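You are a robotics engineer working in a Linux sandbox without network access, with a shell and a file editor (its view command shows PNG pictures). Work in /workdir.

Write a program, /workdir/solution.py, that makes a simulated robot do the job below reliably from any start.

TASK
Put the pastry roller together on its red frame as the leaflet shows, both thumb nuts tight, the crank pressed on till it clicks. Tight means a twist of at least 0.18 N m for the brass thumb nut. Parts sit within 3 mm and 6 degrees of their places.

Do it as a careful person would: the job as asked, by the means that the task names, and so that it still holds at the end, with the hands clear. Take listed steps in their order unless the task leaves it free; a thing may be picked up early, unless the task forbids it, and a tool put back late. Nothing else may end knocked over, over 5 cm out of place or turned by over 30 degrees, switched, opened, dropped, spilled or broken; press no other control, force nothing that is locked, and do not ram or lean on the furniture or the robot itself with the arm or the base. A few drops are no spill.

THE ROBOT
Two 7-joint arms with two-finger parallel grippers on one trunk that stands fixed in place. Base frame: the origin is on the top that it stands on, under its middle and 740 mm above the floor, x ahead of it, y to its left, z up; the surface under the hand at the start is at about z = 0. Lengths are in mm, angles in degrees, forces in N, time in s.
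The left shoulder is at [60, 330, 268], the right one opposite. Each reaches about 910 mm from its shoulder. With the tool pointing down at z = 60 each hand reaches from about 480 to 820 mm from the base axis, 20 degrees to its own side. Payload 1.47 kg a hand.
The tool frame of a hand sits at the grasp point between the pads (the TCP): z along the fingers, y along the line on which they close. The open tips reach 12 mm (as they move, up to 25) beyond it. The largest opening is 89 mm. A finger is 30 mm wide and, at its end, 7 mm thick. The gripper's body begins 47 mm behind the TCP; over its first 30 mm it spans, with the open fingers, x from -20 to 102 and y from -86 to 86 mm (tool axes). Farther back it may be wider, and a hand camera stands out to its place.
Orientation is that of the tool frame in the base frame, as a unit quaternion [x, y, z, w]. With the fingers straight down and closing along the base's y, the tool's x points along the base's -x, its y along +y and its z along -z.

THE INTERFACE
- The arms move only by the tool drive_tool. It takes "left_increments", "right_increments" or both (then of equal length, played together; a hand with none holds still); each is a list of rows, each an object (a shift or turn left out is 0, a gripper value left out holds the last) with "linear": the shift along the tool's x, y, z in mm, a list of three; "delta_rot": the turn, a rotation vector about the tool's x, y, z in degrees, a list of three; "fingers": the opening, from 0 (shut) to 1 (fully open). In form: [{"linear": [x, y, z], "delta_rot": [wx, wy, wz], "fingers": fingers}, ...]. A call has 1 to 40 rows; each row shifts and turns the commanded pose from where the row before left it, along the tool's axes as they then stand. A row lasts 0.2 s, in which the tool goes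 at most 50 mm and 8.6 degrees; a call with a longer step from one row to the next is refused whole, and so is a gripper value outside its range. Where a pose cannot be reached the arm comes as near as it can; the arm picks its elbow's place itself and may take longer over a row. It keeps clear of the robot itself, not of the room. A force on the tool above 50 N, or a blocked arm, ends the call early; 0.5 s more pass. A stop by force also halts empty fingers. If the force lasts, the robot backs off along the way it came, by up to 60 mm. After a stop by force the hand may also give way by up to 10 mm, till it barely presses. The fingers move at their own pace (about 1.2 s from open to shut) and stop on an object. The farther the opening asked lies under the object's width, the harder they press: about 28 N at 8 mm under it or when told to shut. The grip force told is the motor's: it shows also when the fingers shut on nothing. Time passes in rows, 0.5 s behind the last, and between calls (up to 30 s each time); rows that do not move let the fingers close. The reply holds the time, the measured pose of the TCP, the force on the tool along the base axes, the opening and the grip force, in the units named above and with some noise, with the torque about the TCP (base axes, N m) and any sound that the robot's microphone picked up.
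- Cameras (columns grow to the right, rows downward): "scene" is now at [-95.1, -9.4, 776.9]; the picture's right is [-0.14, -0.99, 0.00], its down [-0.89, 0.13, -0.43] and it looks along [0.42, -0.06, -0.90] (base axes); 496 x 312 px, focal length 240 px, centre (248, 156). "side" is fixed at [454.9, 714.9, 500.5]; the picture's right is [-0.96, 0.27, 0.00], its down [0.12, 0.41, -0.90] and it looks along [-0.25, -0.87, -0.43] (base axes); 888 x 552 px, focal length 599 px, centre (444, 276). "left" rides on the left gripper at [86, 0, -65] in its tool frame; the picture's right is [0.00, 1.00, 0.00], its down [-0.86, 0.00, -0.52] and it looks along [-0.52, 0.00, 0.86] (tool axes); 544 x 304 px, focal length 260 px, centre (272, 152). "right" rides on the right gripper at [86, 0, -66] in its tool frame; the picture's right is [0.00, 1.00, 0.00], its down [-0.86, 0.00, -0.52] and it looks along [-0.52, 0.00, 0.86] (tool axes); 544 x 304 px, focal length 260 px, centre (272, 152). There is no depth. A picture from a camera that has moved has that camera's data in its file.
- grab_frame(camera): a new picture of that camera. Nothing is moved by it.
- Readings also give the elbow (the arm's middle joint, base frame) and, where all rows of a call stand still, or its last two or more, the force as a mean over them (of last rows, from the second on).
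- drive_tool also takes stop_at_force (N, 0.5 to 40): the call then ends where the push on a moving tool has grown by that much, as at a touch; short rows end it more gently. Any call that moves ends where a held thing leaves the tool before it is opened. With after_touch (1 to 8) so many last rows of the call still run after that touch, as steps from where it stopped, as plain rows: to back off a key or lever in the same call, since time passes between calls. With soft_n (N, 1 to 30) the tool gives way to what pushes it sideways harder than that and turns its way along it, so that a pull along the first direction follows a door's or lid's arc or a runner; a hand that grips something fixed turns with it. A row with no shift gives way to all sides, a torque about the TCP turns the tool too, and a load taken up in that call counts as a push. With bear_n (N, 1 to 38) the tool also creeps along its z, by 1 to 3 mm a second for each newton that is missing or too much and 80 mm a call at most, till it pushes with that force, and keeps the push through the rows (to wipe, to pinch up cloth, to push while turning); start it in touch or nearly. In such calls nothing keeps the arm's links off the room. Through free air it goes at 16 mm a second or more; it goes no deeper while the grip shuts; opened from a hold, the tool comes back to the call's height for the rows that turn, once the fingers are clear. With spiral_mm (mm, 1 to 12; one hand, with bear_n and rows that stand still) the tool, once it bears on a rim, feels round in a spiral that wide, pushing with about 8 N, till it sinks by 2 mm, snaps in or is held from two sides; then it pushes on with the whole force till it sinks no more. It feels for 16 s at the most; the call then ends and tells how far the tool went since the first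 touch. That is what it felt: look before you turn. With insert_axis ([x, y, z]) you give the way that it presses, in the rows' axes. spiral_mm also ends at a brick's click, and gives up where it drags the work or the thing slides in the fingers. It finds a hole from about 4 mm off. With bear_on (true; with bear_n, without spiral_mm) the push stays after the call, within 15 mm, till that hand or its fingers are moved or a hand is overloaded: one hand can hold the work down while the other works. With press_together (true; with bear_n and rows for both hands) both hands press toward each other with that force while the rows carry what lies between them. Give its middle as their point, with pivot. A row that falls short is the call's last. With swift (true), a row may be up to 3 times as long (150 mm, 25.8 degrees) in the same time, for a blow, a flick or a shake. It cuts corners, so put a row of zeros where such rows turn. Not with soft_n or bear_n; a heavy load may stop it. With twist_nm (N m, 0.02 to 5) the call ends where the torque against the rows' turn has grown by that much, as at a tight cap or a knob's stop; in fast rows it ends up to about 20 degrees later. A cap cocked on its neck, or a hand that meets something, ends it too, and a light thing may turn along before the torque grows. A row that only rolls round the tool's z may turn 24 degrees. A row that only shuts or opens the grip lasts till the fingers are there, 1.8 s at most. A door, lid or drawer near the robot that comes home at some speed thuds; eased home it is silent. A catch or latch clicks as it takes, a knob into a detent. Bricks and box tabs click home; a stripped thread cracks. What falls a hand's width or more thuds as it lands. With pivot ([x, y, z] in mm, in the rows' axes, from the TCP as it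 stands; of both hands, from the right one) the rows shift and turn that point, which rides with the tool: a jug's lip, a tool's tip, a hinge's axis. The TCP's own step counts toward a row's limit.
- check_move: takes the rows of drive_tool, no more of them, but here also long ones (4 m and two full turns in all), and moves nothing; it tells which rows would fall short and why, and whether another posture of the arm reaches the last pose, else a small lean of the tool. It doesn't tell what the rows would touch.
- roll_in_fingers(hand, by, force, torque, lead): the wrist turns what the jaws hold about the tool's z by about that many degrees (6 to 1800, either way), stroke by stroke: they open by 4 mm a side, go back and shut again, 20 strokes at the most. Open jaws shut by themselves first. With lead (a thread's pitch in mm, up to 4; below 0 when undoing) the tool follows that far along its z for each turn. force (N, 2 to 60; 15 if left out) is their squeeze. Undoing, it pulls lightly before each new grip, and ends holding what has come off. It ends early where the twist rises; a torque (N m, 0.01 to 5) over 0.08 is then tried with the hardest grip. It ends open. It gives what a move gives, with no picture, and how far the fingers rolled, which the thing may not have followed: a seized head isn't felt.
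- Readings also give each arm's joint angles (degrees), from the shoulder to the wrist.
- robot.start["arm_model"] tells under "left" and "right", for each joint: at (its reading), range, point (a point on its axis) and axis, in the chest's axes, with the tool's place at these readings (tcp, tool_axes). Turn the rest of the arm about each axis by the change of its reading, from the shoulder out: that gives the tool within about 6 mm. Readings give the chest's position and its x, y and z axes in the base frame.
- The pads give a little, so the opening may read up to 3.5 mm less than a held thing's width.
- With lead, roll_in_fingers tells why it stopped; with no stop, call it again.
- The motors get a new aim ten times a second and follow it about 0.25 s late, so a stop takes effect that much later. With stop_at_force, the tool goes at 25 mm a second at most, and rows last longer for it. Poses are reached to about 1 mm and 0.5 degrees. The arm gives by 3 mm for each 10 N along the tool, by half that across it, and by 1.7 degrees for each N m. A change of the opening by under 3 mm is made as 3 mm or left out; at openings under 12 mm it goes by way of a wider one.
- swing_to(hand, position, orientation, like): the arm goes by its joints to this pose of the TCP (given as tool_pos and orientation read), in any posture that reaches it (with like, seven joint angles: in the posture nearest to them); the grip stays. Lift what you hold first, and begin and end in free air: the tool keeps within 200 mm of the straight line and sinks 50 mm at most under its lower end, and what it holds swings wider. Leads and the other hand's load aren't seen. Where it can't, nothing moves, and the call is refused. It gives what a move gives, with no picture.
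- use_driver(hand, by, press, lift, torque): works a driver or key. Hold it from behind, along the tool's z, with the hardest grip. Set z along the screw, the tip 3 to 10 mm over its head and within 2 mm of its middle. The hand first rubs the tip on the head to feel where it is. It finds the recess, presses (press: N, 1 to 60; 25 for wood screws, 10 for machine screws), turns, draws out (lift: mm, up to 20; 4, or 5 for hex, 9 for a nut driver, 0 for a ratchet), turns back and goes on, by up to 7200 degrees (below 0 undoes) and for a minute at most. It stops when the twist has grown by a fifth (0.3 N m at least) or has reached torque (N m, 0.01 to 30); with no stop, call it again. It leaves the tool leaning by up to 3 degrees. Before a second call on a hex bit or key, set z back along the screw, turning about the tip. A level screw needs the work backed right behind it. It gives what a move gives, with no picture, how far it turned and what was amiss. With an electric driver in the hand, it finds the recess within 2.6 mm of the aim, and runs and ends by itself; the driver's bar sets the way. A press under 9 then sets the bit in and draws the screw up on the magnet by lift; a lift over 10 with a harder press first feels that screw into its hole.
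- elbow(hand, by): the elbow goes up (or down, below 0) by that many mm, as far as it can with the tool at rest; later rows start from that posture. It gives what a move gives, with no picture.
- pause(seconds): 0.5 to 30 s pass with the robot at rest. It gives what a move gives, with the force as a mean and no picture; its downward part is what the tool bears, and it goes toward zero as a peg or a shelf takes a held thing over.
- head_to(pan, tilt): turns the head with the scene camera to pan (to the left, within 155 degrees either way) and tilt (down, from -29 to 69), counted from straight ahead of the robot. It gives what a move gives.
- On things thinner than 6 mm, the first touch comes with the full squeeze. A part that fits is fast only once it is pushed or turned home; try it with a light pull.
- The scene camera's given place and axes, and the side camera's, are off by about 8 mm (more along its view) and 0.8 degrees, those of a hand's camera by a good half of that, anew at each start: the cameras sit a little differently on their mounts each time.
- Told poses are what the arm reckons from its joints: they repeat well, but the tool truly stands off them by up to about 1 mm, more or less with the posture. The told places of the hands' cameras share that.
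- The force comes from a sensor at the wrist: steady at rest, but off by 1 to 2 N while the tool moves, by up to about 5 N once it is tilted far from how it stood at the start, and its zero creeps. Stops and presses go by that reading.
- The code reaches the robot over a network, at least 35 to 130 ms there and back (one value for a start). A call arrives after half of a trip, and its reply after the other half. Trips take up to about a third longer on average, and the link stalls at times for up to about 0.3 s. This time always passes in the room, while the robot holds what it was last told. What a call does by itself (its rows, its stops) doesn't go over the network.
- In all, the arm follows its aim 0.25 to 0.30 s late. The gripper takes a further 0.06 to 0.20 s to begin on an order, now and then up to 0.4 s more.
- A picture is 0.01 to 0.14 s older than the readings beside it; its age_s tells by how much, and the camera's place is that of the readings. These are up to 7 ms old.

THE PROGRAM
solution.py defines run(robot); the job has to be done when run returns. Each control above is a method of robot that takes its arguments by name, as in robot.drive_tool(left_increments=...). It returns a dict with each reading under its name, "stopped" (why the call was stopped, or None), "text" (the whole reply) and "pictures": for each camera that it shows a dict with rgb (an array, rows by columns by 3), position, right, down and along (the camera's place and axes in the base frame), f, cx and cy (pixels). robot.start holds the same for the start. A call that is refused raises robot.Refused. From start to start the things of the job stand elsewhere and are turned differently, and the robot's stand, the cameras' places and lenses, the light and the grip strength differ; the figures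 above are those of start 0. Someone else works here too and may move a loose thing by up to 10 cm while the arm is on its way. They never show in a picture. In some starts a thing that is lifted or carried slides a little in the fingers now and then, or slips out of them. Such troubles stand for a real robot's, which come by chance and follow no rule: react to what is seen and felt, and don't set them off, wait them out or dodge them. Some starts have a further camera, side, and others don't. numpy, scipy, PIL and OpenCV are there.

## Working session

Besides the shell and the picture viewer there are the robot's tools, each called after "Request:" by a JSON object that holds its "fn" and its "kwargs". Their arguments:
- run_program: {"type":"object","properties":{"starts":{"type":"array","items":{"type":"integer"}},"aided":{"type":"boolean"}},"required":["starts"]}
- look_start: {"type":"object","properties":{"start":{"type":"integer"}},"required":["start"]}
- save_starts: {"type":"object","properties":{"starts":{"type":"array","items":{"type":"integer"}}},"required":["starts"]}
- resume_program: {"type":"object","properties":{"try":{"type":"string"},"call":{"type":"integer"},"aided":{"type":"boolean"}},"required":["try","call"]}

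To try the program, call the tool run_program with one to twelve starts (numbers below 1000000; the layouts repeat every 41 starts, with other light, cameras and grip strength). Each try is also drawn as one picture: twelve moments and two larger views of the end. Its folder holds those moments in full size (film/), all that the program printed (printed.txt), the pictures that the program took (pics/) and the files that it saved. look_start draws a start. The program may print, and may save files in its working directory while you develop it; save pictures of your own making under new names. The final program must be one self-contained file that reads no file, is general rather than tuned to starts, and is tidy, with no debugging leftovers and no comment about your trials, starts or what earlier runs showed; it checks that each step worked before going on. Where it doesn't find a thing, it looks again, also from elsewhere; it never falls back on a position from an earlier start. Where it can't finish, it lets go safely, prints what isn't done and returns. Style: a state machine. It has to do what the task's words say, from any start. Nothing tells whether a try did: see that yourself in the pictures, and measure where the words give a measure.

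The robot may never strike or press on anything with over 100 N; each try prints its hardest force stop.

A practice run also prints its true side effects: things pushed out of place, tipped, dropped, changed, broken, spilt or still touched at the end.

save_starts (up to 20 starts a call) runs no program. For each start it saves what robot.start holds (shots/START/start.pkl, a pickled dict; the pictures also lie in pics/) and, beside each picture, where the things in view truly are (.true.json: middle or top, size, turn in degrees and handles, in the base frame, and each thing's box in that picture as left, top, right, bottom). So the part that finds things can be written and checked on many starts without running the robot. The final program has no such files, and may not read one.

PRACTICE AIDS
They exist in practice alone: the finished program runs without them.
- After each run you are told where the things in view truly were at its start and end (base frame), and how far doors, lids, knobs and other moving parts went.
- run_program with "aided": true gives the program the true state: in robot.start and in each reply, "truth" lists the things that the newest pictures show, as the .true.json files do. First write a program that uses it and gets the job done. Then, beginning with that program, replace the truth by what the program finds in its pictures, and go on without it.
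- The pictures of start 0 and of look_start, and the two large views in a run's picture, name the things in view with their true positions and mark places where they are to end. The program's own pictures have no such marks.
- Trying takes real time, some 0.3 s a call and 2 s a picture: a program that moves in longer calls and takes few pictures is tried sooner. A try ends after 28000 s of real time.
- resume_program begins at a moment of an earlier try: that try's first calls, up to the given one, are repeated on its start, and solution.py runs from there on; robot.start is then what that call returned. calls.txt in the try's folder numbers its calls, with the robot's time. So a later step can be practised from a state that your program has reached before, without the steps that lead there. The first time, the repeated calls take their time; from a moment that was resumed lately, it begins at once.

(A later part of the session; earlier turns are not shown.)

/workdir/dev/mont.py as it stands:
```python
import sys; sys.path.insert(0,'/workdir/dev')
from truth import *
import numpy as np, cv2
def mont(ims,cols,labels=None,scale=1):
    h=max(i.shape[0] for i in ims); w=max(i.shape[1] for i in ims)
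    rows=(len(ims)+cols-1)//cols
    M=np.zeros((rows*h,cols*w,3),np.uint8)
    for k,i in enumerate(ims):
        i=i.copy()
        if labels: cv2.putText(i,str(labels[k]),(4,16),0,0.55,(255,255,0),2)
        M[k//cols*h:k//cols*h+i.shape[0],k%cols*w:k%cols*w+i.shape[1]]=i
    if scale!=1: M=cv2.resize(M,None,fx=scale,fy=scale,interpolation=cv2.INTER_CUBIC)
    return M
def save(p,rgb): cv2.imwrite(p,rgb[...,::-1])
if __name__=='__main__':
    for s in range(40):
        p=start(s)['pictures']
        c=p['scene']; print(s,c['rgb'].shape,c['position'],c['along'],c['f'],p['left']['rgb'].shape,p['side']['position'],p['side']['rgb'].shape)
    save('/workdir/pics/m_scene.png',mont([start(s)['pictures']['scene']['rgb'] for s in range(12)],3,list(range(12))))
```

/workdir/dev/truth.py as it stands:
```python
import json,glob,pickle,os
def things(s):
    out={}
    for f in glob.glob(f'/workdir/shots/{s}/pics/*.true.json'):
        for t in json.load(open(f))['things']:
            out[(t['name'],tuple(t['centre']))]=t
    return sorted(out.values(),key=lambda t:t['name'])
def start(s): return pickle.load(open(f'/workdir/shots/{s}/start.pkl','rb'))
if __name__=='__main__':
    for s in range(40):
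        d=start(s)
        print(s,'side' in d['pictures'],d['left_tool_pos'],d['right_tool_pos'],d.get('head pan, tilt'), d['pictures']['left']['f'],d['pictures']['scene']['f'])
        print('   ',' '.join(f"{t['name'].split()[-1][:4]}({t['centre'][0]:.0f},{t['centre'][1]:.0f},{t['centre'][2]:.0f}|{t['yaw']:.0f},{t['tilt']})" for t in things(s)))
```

View /workdir/pics/m_scene.png

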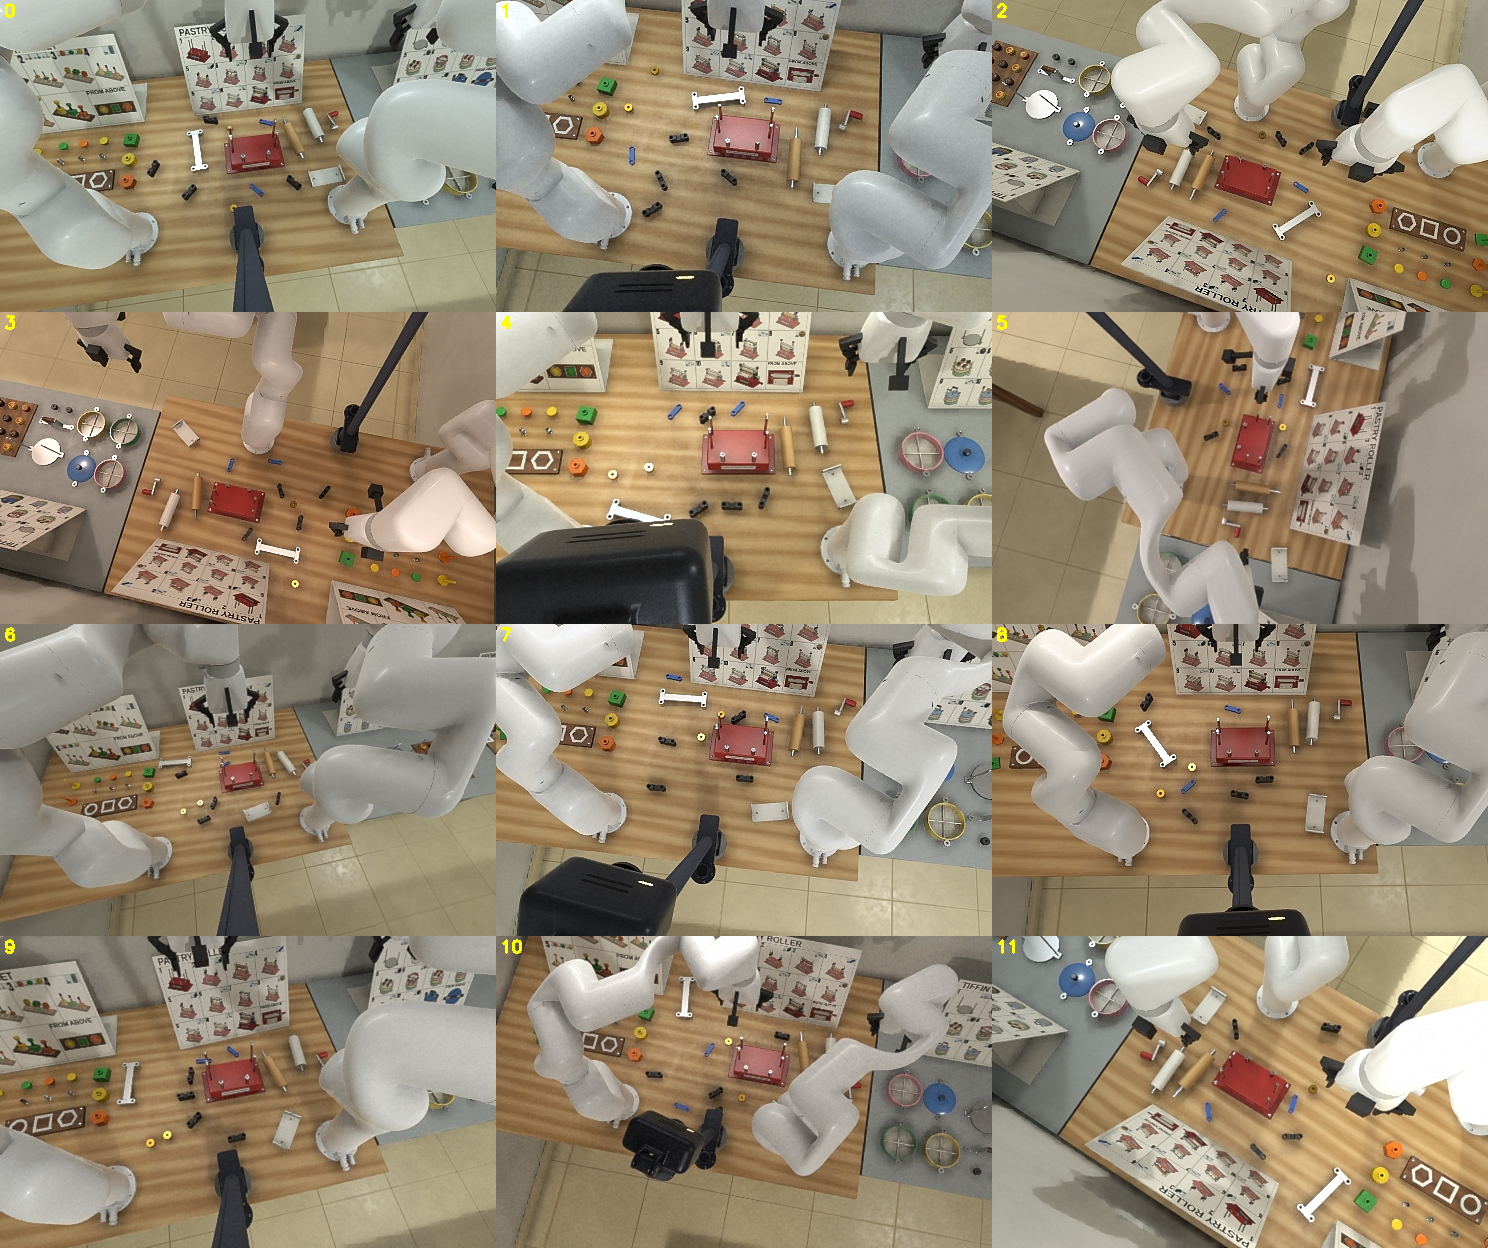

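```bash
cd /workdir && cat > dev/base.py <<'E'
import numpy as np, math, os, pickle, time
from scipy.spatial.transform import Rotation as Rot
DOWN=np.array([[-1.,0,0],[0,1,0],[0,0,-1]])
def Rz(a): return Rot.from_euler('z',a,degrees=True).as_matrix()
def Ry(a): return Rot.from_euler('y',a,degrees=True).as_matrix()
def Rx(a): return Rot.from_euler('x',a,degrees=True).as_matrix()
class Bot:
    def __init__(s,robot):
        s.r=robot; s.last=robot.start; s.n=0; s.pics=[]
    def upd(s,rep):
        s.last={**s.last,**rep}; return rep
    def pose(s,h):
        return np.array(s.last[h+'_tool_pos'],float),Rot.from_quat(s.last[h+'_orientation']).as_matrix()
    def rows(s,h,way,step=40,dstep=8,fingers=None):
        p,R=s.pose(h); out=[]
        for q,Q in way:
            q=np.array(q,float)
            rv=Rot.from_matrix(R.T@Q).as_rotvec(degrees=True)
            n=max(1,math.ceil(np.linalg.norm(q-p)/step),math.ceil(np.linalg.norm(rv)/dstep))
            d=(q-p)/n; dR=Rot.from_rotvec(rv/n,degrees=True).as_matrix()
            for i in range(n):
                row={'linear':[float(v) for v in R.T@d],'delta_rot':[float(v) for v in rv/n]}
                if fingers is not None: row['fingers']=fingers
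                out.append(row); R=R@dR
            p=q
        return out
    def go(s,h,*way,step=40,dstep=8,fingers=None,still=0,**kw):
        rows=s.rows(h,way,step,dstep,fingers)+[{}]*still
        while rows:
            rep=s.upd(s.r.drive_tool(**{h+'_increments':rows[:40]},**kw)); rows=rows[40:]
            if rep['stopped']: print('stopped',rep['stopped']); break
        return rep
    def grab(s,c,tag=''):
        rep=s.r.grab_frame(camera=c); p=rep['pictures'][c]
        s.upd(rep); s.pics.append((tag,c,p,{k:v for k,v in rep.items() if k!='pictures'})); return p
    def dump(s,name='pics.pkl'): pickle.dump(s.pics,open(name,'wb'))
E
cat dev/base.py > solution.py; cat >> solution.py <<'E'
def run(robot):
    print(os.getcwd(), os.path.exists('/workdir/dev/base.py'), os.cpu_count())
    b=Bot(robot)
    h='left'
    n=np.array([-0.81,0,0.59]); up=np.array([0.59,0,0.81])
    R=Ry(-23)@DOWN
    c0=np.array([568,-67,133.])
    for v in (90,10,-60):
        for y in (110,0,-110):
            cam=c0+up*(v-20)+np.array([0,y,0])+n*165
            p=cam-R@np.array([86,0,-65])
            t=time.time()
            rep=b.go(h,(p,R),still=1)
            print(p.round(),rep['text'] if v==90 and y==110 else rep['left_tool_pos'],list(rep.get('pictures',{})),time.time()-t)
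            t=time.time()
            b.grab(h,f'leaf{v}_{y}')
            print(time.time()-t)
    print(b.pics[-1][3])
    b.dump()
E
```

```text
(no output)
```

Request:
{"fn": "run_program", "kwargs": {"starts": [0]}}

```text
start 0: the program ran to its end; ended at 16 s after 18 calls; force stops 0; side effects: none; picture: runs/004_start0/film.png
truly, at the start (base frame, mm): bearing block middle [266.0, 285.0, 15.0], turned 63.0 degrees; bearing block middle [434.0, 80.0, 15.0], turned -17.0 degrees; roller spacer middle [401.0, -126.0, 5.0], turned 155.0 degrees; bearing block middle [150.0, -175.0, 15.0], turned 127.0 degrees; bearing block middle [165.0, 166.0, 15.0], turned 44.0 degrees; roller spacer middle [146.0, -51.0, 5.0], turned -49.0 degrees; wooden drive roller middle [320.0, -207.0, 18.0], turned -79.0 degrees; white top roller middle [362.0, -294.0, 18.0], turned -82.0 degrees; roller bridge middle [314.0, 134.0, 12.0], turned -176.0 degrees; feed chute middle [161.0, -287.0, 9.0], turned -87.0 degrees; brass thumb nut middle [94.0, 30.0, 9.0], turned -5.0 degrees; brass thumb nut middle [394.0, 12.0, 9.0], turned 163.0 degrees; roller crank middle [371.0, -379.0, 10.0], turned 15.0 degrees; pastry roller leaflet middle [568.0, -67.0, 133.0], turned -90.0 degrees; pink tiffin tier middle [275.0, -560.0, 15.0], turned 0.0 degrees; blue tiffin lid middle [275.0, -688.0, 14.0], turned 0.0 degrees
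truly, at the end (base frame, mm): bearing block middle [266.0, 285.0, 15.0], turned 63.0 degrees; bearing block middle [434.0, 80.0, 15.0], turned -17.0 degrees; roller spacer middle [401.0, -126.0, 5.0], turned 155.0 degrees; bearing block middle [150.0, -175.0, 15.0], turned 127.0 degrees; bearing block middle [165.0, 166.0, 15.0], turned 44.0 degrees; roller spacer middle [146.0, -51.0, 5.0], turned -49.0 degrees; wooden drive roller middle [320.0, -207.0, 18.0], turned -79.0 degrees; white top roller middle [362.0, -294.0, 18.0], turned -82.0 degrees; roller bridge middle [314.0, 134.0, 12.0], turned -176.0 degrees; feed chute middle [161.0, -287.0, 9.0], turned -87.0 degrees; brass thumb nut middle [94.0, 30.0, 9.0], turned -5.0 degrees; brass thumb nut middle [394.0, 12.0, 9.0], turned 163.0 degrees; roller crank middle [371.0, -379.0, 10.0], turned 15.0 degrees; pastry roller leaflet middle [568.0, -67.0, 133.0], turned -90.0 degrees; pink tiffin tier middle [275.0, -560.0, 15.0], turned 0.0 degrees; blue tiffin lid middle [275.0, -688.0, 14.0], turned 0.0 degrees
/workdir/runs/004_start0 True 2
[580.  43. 261.] clock: 2.0
left_tool_pos: [580.5, 43.6, 261.1]
left_orientation: [0.001, 0.98, 0.0, 0.2]
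left_contact_force: [-0.3, 0.1, 0.2]
left_ft_torque: [-0.01, -0.02, -0.01]
left_grip_width: 88.8
left_grip_force: 0.1
left_joint angles: [37.5, 9.3, -5.6, 107.2, -15.9, 44.9, -138.4]
left_elbow: [140.9, 274.0, 549.1]
right_tool_pos: [371.3, -471.7, 346.9]
right_orientation: [0.0, 1.0, 0.0, 0.0]
right_contact_force: [0.0, 0.1, -0.1]
right_ft_torque: [-0.01, 0.01, 0.0]
right_grip_width: 88.8
right_grip_force: 0.1
right_joint angles: [-60.5, -30.4, 26.6, 122.1, 13.2, 85.7, 141.9]
right_elbow: [27.0, -225.0, 545.0]
left joints allow a turn about the tool's z of: [40.0, -320.0]
chest position: [-0.1, -0.1, 267.9]
chest axes: [[1.0, 0.0, 0.0], [0.0, 1.0, 0.0], [0.0, 0.0, 1.0]]
head pan, tilt: [-8.3, 64.6] [] 1.3236167430877686
0.7056026458740234
[580. -67. 261.] [579.7, -67.9, 260.7] [] 1.0427067279815674
0.6088497638702393
[ 580. -177.  261.] [580.4, -177.4, 261.0] [] 1.0821444988250732
0.8297567367553711
[533.  43. 196.] [533.3, 43.9, 196.6] [] 1.46280837059021
0.6207823753356934
[533. -67. 196.] [532.5, -67.5, 194.9] [] 1.0061616897583008
0.6029939651489258
[ 533. -177.  196.] [532.9, -176.8, 196.2] [] 1.0097424983978271
0.7813570499420166
[492.  43. 139.] [491.5, 43.5, 140.1] [] 1.449202060699463
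0.7311925888061523
[492. -67. 139.] [491.7, -67.6, 139.4] [] 1.0699822902679443
0.5997817516326904
[ 492. -177.  139.] [490.7, -177.4, 138.9] [] 0.9456210136413574
0.7737431526184082
{'stopped': None, 'text': 'taken', 'taken': ''}
```

```bash
cd /workdir && ls -R runs/004_start0 | head -60; cat runs/004_start0/calls.txt | cut -c1-200 | head; cat > dev/show.py <<'E'
import sys,pickle; sys.path.insert(0,'/workdir/dev')
from mont import *
def load(run): 
    import glob
    return pickle.load(open(glob.glob(f'/workdir/runs/{run}*/pics.pkl')[0],'rb'))
E
python3 -c "
import sys; sys.path.insert(0,'dev')
from show import *
P=load('004')
ims=[p[2]['rgb'][::-1,::-1] for p in P]
save('pics/leaf.png',mont(ims,3))
"
```

```text
runs/004_start0:
calls.txt
film
film.png
pics
pics.pkl
printed.txt
solution.py

runs/004_start0/film:
00_0s.png
01_0s.png
02_5s.png
03_5s.png
04_5s.png
05_11s.png
06_11s.png
07_16s.png
08_16s.png
09_16s.png
10_16s.png
11_16s.png

runs/004_start0/pics:
000_left.json
000_left.png
000_right.json
000_right.png
000_scene.json
000_scene.png
000_side.json
000_side.png
002_left.json
002_left.png
004_left.json
004_left.png
007_left.json
007_left.png
009_left.json
009_left.png
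011_left.json
011_left.png
014_left.json
014_left.png
016_left.json
016_left.png
018_left.json
018_left.png
021_left.json
021_left.png
1 2.0 s drive_tool
2 2.1 s grab_frame
3 3.6 s drive_tool
4 3.7 s grab_frame
5 5.2 s drive_tool
6 5.3 s grab_frame
7 7.5 s drive_tool
8 7.6 s grab_frame
9 9.1 s drive_tool
10 9.2 s grab_frame
```

View /workdir/pics/leaf.png

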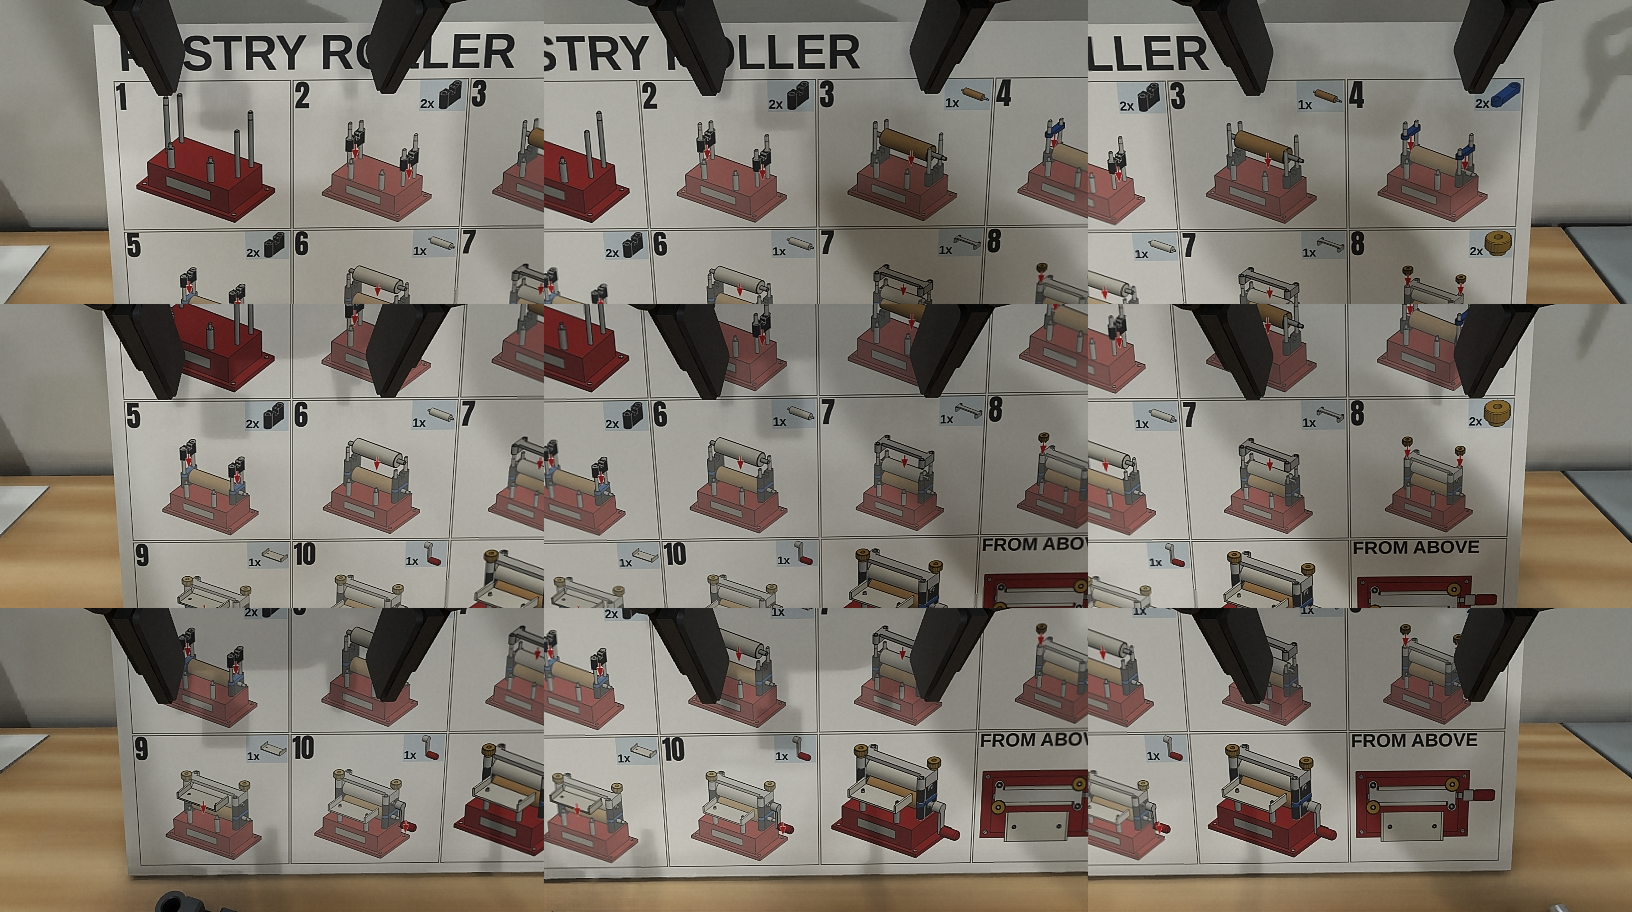

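```bash
cd /workdir && cat dev/base.py > solution.py; cat >> solution.py <<'E'
def run(robot):
    b=Bot(robot)
    h='left'
    n=np.array([-0.81,0,0.59]); up=np.array([0.59,0,0.81])
    R=Ry(-33)@DOWN
    c0=np.array([568,-67,133.])
    k=0
    for r,v in enumerate((75,-15,-105)):
        for y in (150,50,-50,-150)[::1 if r%2==0 else -1]:
            cam=c0+up*(v-8)+np.array([0,y,0])+n*128
            p=cam-R@np.array([86,0,-65])
            rep=b.go(h,(p,R),still=1)
            b.grab(h,f'leaf{v}_{y}')
    b.dump()
E
```

```text
(no output)
```

Request:
{"fn": "run_program", "kwargs": {"starts": [0]}}

```text
start 0: the program ran to its end; ended at 20 s after 24 calls; force stops 0; side effects: none; picture: runs/005_start0/film.png
truly, at the start (base frame, mm): bearing block middle [266.0, 285.0, 15.0], turned 63.0 degrees; bearing block middle [434.0, 80.0, 15.0], turned -17.0 degrees; roller spacer middle [401.0, -126.0, 5.0], turned 155.0 degrees; bearing block middle [150.0, -175.0, 15.0], turned 127.0 degrees; bearing block middle [165.0, 166.0, 15.0], turned 44.0 degrees; roller spacer middle [146.0, -51.0, 5.0], turned -49.0 degrees; wooden drive roller middle [320.0, -207.0, 18.0], turned -79.0 degrees; white top roller middle [362.0, -294.0, 18.0], turned -82.0 degrees; roller bridge middle [314.0, 134.0, 12.0], turned -176.0 degrees; feed chute middle [161.0, -287.0, 9.0], turned -87.0 degrees; brass thumb nut middle [94.0, 30.0, 9.0], turned -5.0 degrees; brass thumb nut middle [394.0, 12.0, 9.0], turned 163.0 degrees; roller crank middle [371.0, -379.0, 10.0], turned 15.0 degrees; pastry roller leaflet middle [568.0, -67.0, 133.0], turned -90.0 degrees; pink tiffin tier middle [275.0, -560.0, 15.0], turned 0.0 degrees; blue tiffin lid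 middle [275.0, -688.0, 14.0], turned 0.0 degrees
truly, at the end (base frame, mm): bearing block middle [266.0, 285.0, 15.0], turned 63.0 degrees; bearing block middle [434.0, 80.0, 15.0], turned -17.0 degrees; roller spacer middle [401.0, -126.0, 5.0], turned 155.0 degrees; bearing block middle [150.0, -175.0, 15.0], turned 127.0 degrees; bearing block middle [165.0, 166.0, 15.0], turned 44.0 degrees; roller spacer middle [146.0, -51.0, 5.0], turned -49.0 degrees; wooden drive roller middle [320.0, -207.0, 18.0], turned -79.0 degrees; white top roller middle [362.0, -294.0, 18.0], turned -82.0 degrees; roller bridge middle [314.0, 134.0, 12.0], turned -176.0 degrees; feed chute middle [161.0, -287.0, 9.0], turned -87.0 degrees; brass thumb nut middle [94.0, 30.0, 9.0], turned -5.0 degrees; brass thumb nut middle [394.0, 12.0, 9.0], turned 163.0 degrees; roller crank middle [371.0, -379.0, 10.0], turned 15.0 degrees; pastry roller leaflet middle [591.0, -67.0, 133.0], turned -92.0 degrees; pink tiffin tier middle [275.0, -560.0, 15.0], turned 0.0 degrees; blue tiffin lid middle [275.0, -688.0, 14.0], turned 0.0 degrees
```

```bash
cd /workdir && python3 -c "
import sys; sys.path.insert(0,'dev')
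from show import *
P=load('005')
ims=[p[2]['rgb'][::-1,::-1][40:304,140:404] for p in P]
ims=ims[:4]+ims[4:8][::-1]+ims[8:]
g=lambda i:(255*(i/255.)**0.7).astype(np.uint8)
ims=[g(i) for i in ims]
save('pics/leafA.png',mont(ims[:6],3,scale=2.2))
save('pics/leafB.png',mont(ims[6:],3,scale=2.2))
"
```

```text
(no output)
```

View /workdir/pics/leafA.png

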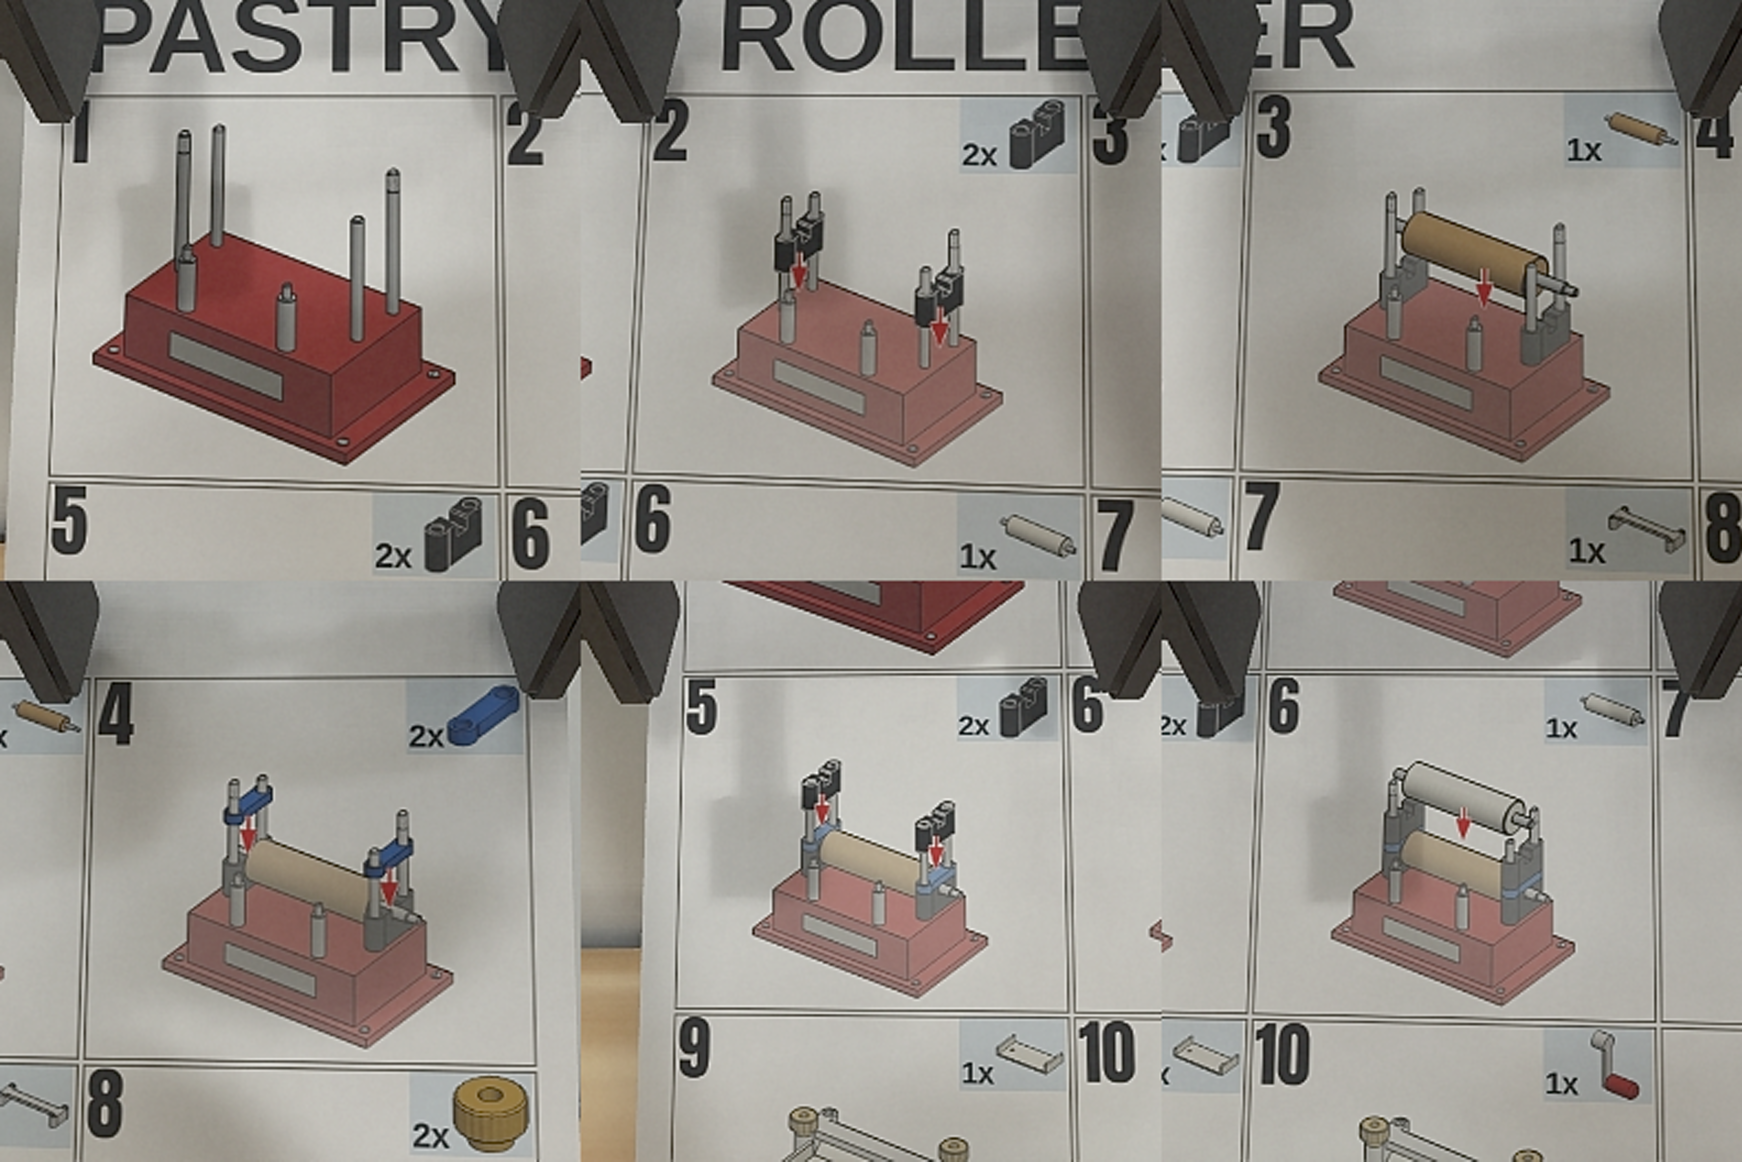

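View /workdir/pics/leafB.png

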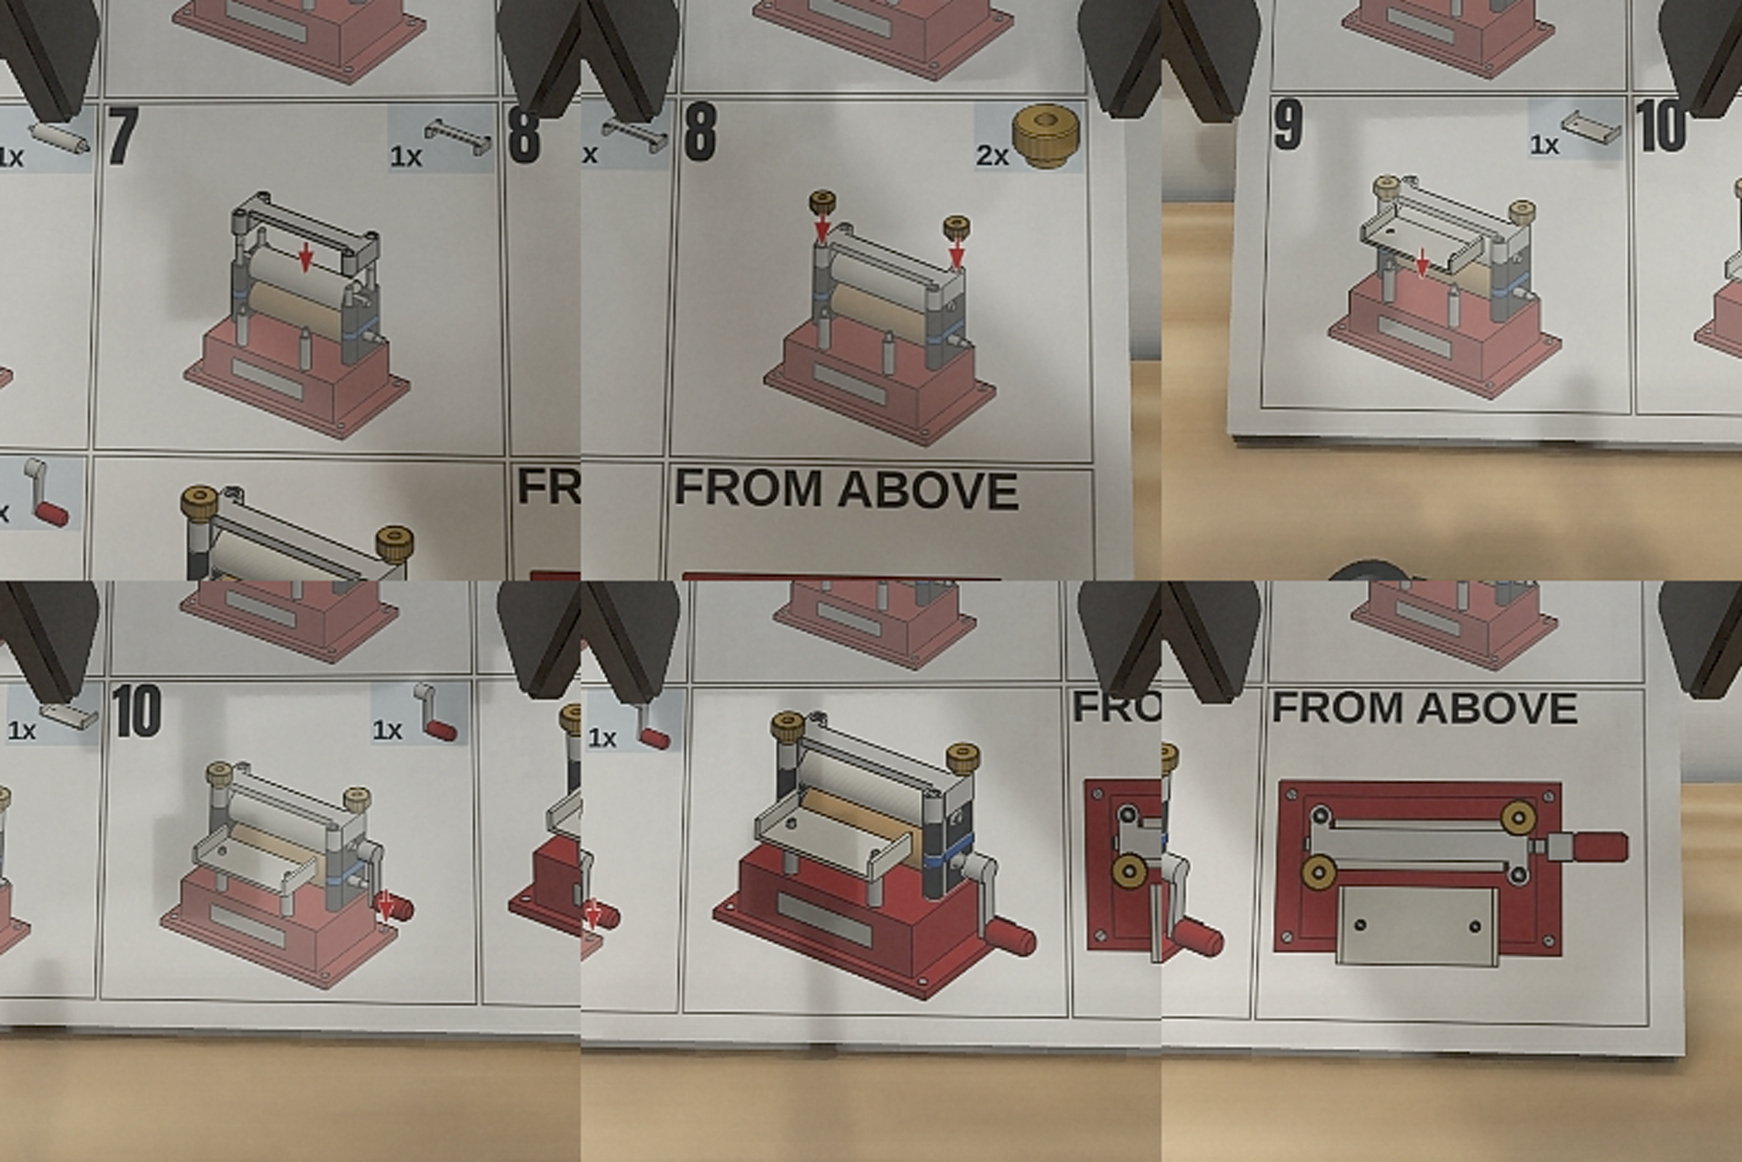

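```bash
cd /workdir && cat dev/base.py > solution.py; cat >> solution.py <<'E'
CAM=np.array([86,0,-65.]); AL=np.array([-0.516,0,0.8566])
def look(b,h,target,yaw,tilt,dist,tag,safe=230):
    R=Rz(yaw)@Ry(tilt)@DOWN
    cam=np.array(target,float)-R@AL*dist
    p=cam-R@CAM
    p0,R0=b.pose(h)
    if np.linalg.norm(p0[:2]-p[:2])>20 and safe:
        rep=b.go(h,([p0[0],p0[1],max(safe,p0[2])],R0),([p[0],p[1],max(safe,p[2])],R),(p,R),still=1)
    else: rep=b.go(h,(p,R),still=1)
    print(tag,p.round(1),rep[h+'_tool_pos'],rep[h+'_joint angles'],rep['text'].split('\n')[0] if rep['stopped'] else '')
    b.grab(h,tag)
def run(robot):
    b=Bot(robot)
    h='left'
    look(b,h,[265,-75,60],0,31,260,'frame_top')
    look(b,h,[290,-75,90],0,0,230,'frame_0')
    look(b,h,[290,-75,90],-45,0,230,'frame_-45')
    look(b,h,[290,-75,90],-90,0,230,'frame_-90')
    look(b,h,[314,134,12],-90,31,150,'bridge_top')
    look(b,h,[314,134,12],-90,-10,150,'bridge_obl')
    look(b,h,[314,134,12],-45,0,150,'bridge_obl2')
    look(b,h,[394,12,9],0,0,135,'nut')
    look(b,h,[434,80,20],-17,0,135,'block')
    look(b,h,[401,-126,5],0,0,135,'spacer')
    look(b,h,[380,200,0],0,0,400,'away')
    h='right'
    look(b,h,[371,-379,10],0,0,135,'crank0')
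    look(b,h,[371,-379,10],0,31,145,'cranktop')
    look(b,h,[350,-370,10],-75,-20,135,'crank-75')
    look(b,h,[371,-379,10],105,-20,135,'crank105')
    look(b,h,[340,-250,18],100,31,190,'rollers')
    look(b,h,[335,-130,18],0,0,230,'roll_end')
    look(b,h,[305,-290,18],100,0,140,'roll_end2')
    look(b,h,[200,-287,10],90,20,170,'chute')
    b.dump()
    p,R=b.pose(h)
    b.go(h,([p[0]+100,p[1],200],R))
    for d in ([0,0,0],[0,0,0],[0.3,0,0],[0.3,0,0],[0.3,0,0],[0,0.3,0],[0,0.3,0],[0,-0.3,0],[0,-0.3,0],[0,0,0.3],[0,0,0.3],[1,0,0],[-1,0,0],[-1,0,0],[0,0,0]):
        rep=b.upd(robot.drive_tool(right_increments=[{'linear':d}]))
        print(d,rep['clock'],rep['right_tool_pos'],rep['right_orientation'],rep['right_joint angles'],rep['right_contact_force'])
E
```

```text
(no output)
```

Request:
{"fn": "run_program", "kwargs": {"starts": [0]}}

```text
start 0: the program ran to its end; ended at 86 s after 54 calls; force stops 3, the hardest at 50 N; side effects: none; picture: runs/006_start0/film.png
truly, at the start (base frame, mm): bearing block middle [266.0, 285.0, 15.0], turned 63.0 degrees; bearing block middle [434.0, 80.0, 15.0], turned -17.0 degrees; roller spacer middle [401.0, -126.0, 5.0], turned 155.0 degrees; bearing block middle [150.0, -175.0, 15.0], turned 127.0 degrees; bearing block middle [165.0, 166.0, 15.0], turned 44.0 degrees; roller spacer middle [146.0, -51.0, 5.0], turned -49.0 degrees; wooden drive roller middle [320.0, -207.0, 18.0], turned -79.0 degrees; white top roller middle [362.0, -294.0, 18.0], turned -82.0 degrees; roller bridge middle [314.0, 134.0, 12.0], turned -176.0 degrees; feed chute middle [161.0, -287.0, 9.0], turned -87.0 degrees; brass thumb nut middle [94.0, 30.0, 9.0], turned -5.0 degrees; brass thumb nut middle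 [394.0, 12.0, 9.0], turned 163.0 degrees; roller crank middle [371.0, -379.0, 10.0], turned 15.0 degrees; pastry roller leaflet middle [568.0, -67.0, 133.0], turned -90.0 degrees; pink tiffin tier middle [275.0, -560.0, 15.0], turned 0.0 degrees; blue tiffin lid middle [275.0, -688.0, 14.0], turned 0.0 degrees
truly, at the end (base frame, mm): bearing block middle [266.0, 285.0, 15.0], turned 63.0 degrees; bearing block middle [434.0, 80.0, 15.0], turned -17.0 degrees; roller spacer middle [401.0, -126.0, 5.0], turned 155.0 degrees; bearing block middle [150.0, -175.0, 15.0], turned 127.0 degrees; bearing block middle [165.0, 166.0, 15.0], turned 44.0 degrees; roller spacer middle [146.0, -51.0, 5.0], turned -49.0 degrees; wooden drive roller middle [320.0, -207.0, 18.0], turned -79.0 degrees; white top roller middle [362.0, -294.0, 18.0], turned -82.0 degrees; roller bridge middle [314.0, 134.0, 12.0], turned -176.0 degrees; feed chute middle [161.0, -287.0, 9.0], turned -87.0 degrees; brass thumb nut middle [94.0, 30.0, 9.0], turned -5.0 degrees; brass thumb nut middle [394.0, 12.0, 9.0], turned 163.0 degrees; roller crank middle [371.0, -379.0, 10.0], turned 15.0 degrees; orange stamp shell middle [230.0, 370.0, 17.0], turned -82.0 degrees; yellow stamp shell middle [310.0, 370.0, 17.0], turned -90.0 degrees; green stamp shell middle [390.0, 370.0, 17.0], turned -100.0 degrees
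mit at 50 N (the readings are from after the stop); the commanded pose is now the measured one
rollers [ 333.  -210.6  108. ] [334.1, -209.2, 117.6] [-41.1, -67.7, 82.0, 147.6, 39.3, 68.4, 82.2] clock: 58.7
roll_end [ 302.3 -130.   150. ] [302.2, -130.4, 149.9] [-41.2, -76.7, 66.0, 147.8, 62.4, 91.3, 168.3] 
roll_end2 [ 302.6 -276.4   72.9] [302.9, -276.5, 73.2] [-26.1, -36.7, 48.1, 169.7, 39.2, 44.3, 65.1] 
chute [ 200.  -261.    86.3] [200.9, -261.0, 86.0] [20.9, -50.9, 33.2, 177.7, 11.1, 62.0, 124.0] 
[0, 0, 0] 74.6 [300.8, -261.1, 199.6] [-0.696, 0.697, -0.125, -0.12] [3.9, -40.1, 24.5, 154.1, -3.3, 70.7, 113.4] [0.5, -0.6, 0.4]
[0, 0, 0] 75.4 [300.8, -261.1, 199.6] [-0.696, 0.697, -0.125, -0.12] [3.9, -40.1, 24.5, 154.1, -3.3, 70.7, 113.4] [0.5, -0.6, 0.3]
[0.3, 0, 0] 76.2 [300.8, -261.1, 199.6] [-0.696, 0.697, -0.125, -0.12] [3.9, -40.1, 24.5, 154.1, -3.3, 70.7, 113.4] [0.3, -0.7, 0.3]
[0.3, 0, 0] 77.1 [300.8, -261.1, 199.6] [-0.696, 0.697, -0.125, -0.12] [3.9, -40.1, 24.5, 154.1, -3.3, 70.7, 113.4] [0.4, -0.6, 0.4]
[0.3, 0, 0] 77.9 [300.7, -262.0, 199.7] [-0.696, 0.697, -0.125, -0.12] [3.9, -40.2, 24.3, 154.2, -3.3, 70.6, 113.2] [0.5, -0.6, 0.3]
[0, 0.3, 0] 78.7 [300.6, -261.9, 199.7] [-0.696, 0.697, -0.125, -0.12] [3.9, -40.2, 24.4, 154.2, -3.3, 70.7, 113.3] [0.5, -0.6, 0.2]
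[0, 0.3, 0] 79.6 [300.6, -261.9, 199.7] [-0.696, 0.697, -0.125, -0.12] [3.9, -40.2, 24.4, 154.2, -3.3, 70.6, 113.3] [0.4, -0.6, 0.2]
[0, -0.3, 0] 80.4 [300.6, -261.9, 199.7] [-0.696, 0.697, -0.125, -0.12] [3.9, -40.2, 24.4, 154.2, -3.3, 70.6, 113.3] [0.5, -0.5, 0.2]
[0, -0.3, 0] 81.2 [300.6, -261.9, 199.7] [-0.696, 0.697, -0.125, -0.12] [3.9, -40.2, 24.4, 154.2, -3.3, 70.6, 113.3] [0.4, -0.6, 0.3]
[0, 0, 0.3] 82.1 [300.6, -261.9, 199.7] [-0.696, 0.697, -0.125, -0.12] [3.9, -40.2, 24.4, 154.2, -3.3, 70.6, 113.3] [0.5, -0.5, 0.2]
[0, 0, 0.3] 82.9 [300.6, -261.9, 199.7] [-0.696, 0.697, -0.125, -0.12] [3.9, -40.2, 24.4, 154.2, -3.3, 70.6, 113.3] [0.5, -0.6, 0.2]
[1, 0, 0] 83.7 [300.7, -263.1, 199.7] [-0.696, 0.697, -0.125, -0.12] [3.8, -40.3, 24.2, 154.3, -3.4, 70.6, 113.1] [0.7, -0.7, 0.2]
[-1, 0, 0] 84.6 [300.9, -262.1, 199.5] [-0.696, 0.697, -0.125, -0.12] [3.9, -40.2, 24.4, 154.2, -3.3, 70.6, 113.3] [0.6, -0.6, -0.1]
[-1, 0, 0] 85.4 [300.7, -261.1, 199.6] [-0.696, 0.697, -0.125, -0.12] [3.9, -40.0, 24.5, 154.1, -3.3, 70.6, 113.4] [0.8, -0.7, -0.1]
[0, 0, 0] 86.2 [300.7, -261.1, 199.7] [-0.696, 0.697, -0.125, -0.12] [3.9, -40.1, 24.5, 154.1, -3.3, 70.6, 113.4] [0.8, -0.7, -0.1]
```

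```bash
cd /workdir && head -22 runs/006_start0/printed.txt | cut -c1-300; python3 -c "
import sys; sys.path.insert(0,'dev')
from show import *
P=load('006')
ims=[p[2]['rgb'] for p in P]
save('pics/a.png',mont(ims[:9],3,[p[0] for p in P[:9]]))
save('pics/b.png',mont(ims[9:],3,[p[0] for p in P[9:]]))
"
```

```text
frame_top [304.9 -75.  220. ] [305.1, -74.4, 219.8] [43.7, 17.1, 4.5, 97.5, 21.1, 87.4, -137.1] 
frame_0 [257.3 -75.  222. ] [257.4, -75.4, 221.8] [52.9, -3.3, 10.9, 121.7, 0.8, 61.3, -116.3] 
frame_-45 [266.9 -51.9 222. ] [266.7, -52.4, 222.3] [52.9, -6.3, 8.3, 124.9, 1.1, 61.2, -164.2] 
frame_-90 [290.  -42.3 222. ] [290.1, -42.2, 221.8] [156.2, -58.1, -72.6, 119.2, -53.9, 88.1, -170.4] 
stopped stopped in row 11 (left hand): the force on the tool passed its limit at 50 N (the readings are from after the stop); the commanded pose is now the measured one
bridge_top [314.   93.9  62. ] [316.3, 83.2, 94.0] [157.5, -60.5, -89.5, 126.0, -61.0, 101.1, -169.8] clock: 13.9
bridge_obl [314.  136.6  76. ] [313.1, 134.9, 154.7] [128.7, -115.6, -59.5, 149.2, -78.2, 118.1, -175.4] 
bridge_obl2 [320.1 127.9  75.5] [320.1, 128.5, 75.0] [124.2, -94.9, -78.7, 149.0, -82.9, 100.2, -131.7] 
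nut [410.3  12.   59.6] [413.5, 11.2, 64.2] [149.6, -80.9, -88.3, 119.1, -79.1, 86.4, -91.2] 
block [449.6  75.2  70.6] [446.5, 75.8, 67.7] [139.2, -84.4, -85.3, 124.1, -84.9, 91.0, -113.6] 
stopped stopped in row 17 (left hand): the force on the tool passed its limit at 50 N (the readings are from after the stop); the commanded pose is now the measured one
spacer [ 417.3 -126.    55.6] [420.0, -124.0, 59.3] [91.6, 46.2, -50.2, 97.4, 42.0, 58.1, -153.9] clock: 32.0
away [259.6 200.  277.6] [258.0, 199.6, 277.1] [87.2, -63.7, -32.7, 146.0, -29.5, 93.1, -110.3] 
crank0 [ 387.3 -379.    60.6] [387.7, -378.0, 61.3] [-60.6, -11.7, 55.3, 156.4, 18.5, 31.8, 158.2] 
cranktop [ 411.1 -379.    55. ] [410.5, -380.0, 54.3] [-120.0, -51.2, 106.7, 121.0, 38.3, 81.8, 140.9] 
crank-75 [ 349.5 -368.1   63.2] [357.3, -369.6, 230.9] [-107.3, -115.9, 43.3, 142.0, 64.1, 123.5, 175.4] 
crank105 [ 371.5 -380.9   63.2] [371.2, -380.6, 62.9] [-109.5, -63.0, 84.9, 144.1, 70.8, 91.5, 3.2] 
stopped stopped in row 17 (right hand): the force on the tool passed its limit at 50 N (the readings are from after the stop); the commanded pose is now the measured one
rollers [ 333.  -210.6  108. ] [334.1, -209.2, 117.6] [-41.1, -67.7, 82.0, 147.6, 39.3, 68.4, 82.2] clock: 58.7
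roll_end [ 302.3 -130.   150. ] [302.2, -130.4, 149.9] [-41.2, -76.7, 66.0, 147.8, 62.4, 91.3, 168.3] 
roll_end2 [ 302.6 -276.4   72.9] [302.9, -276.5, 73.2] [-26.1, -36.7, 48.1, 169.7, 39.2, 44.3, 65.1] 
chute [ 200.  -261.    86.3] [200.9, -261.0, 86.0] [20.9, -50.9, 33.2, 177.7, 11.1, 62.0, 124.0] 
```

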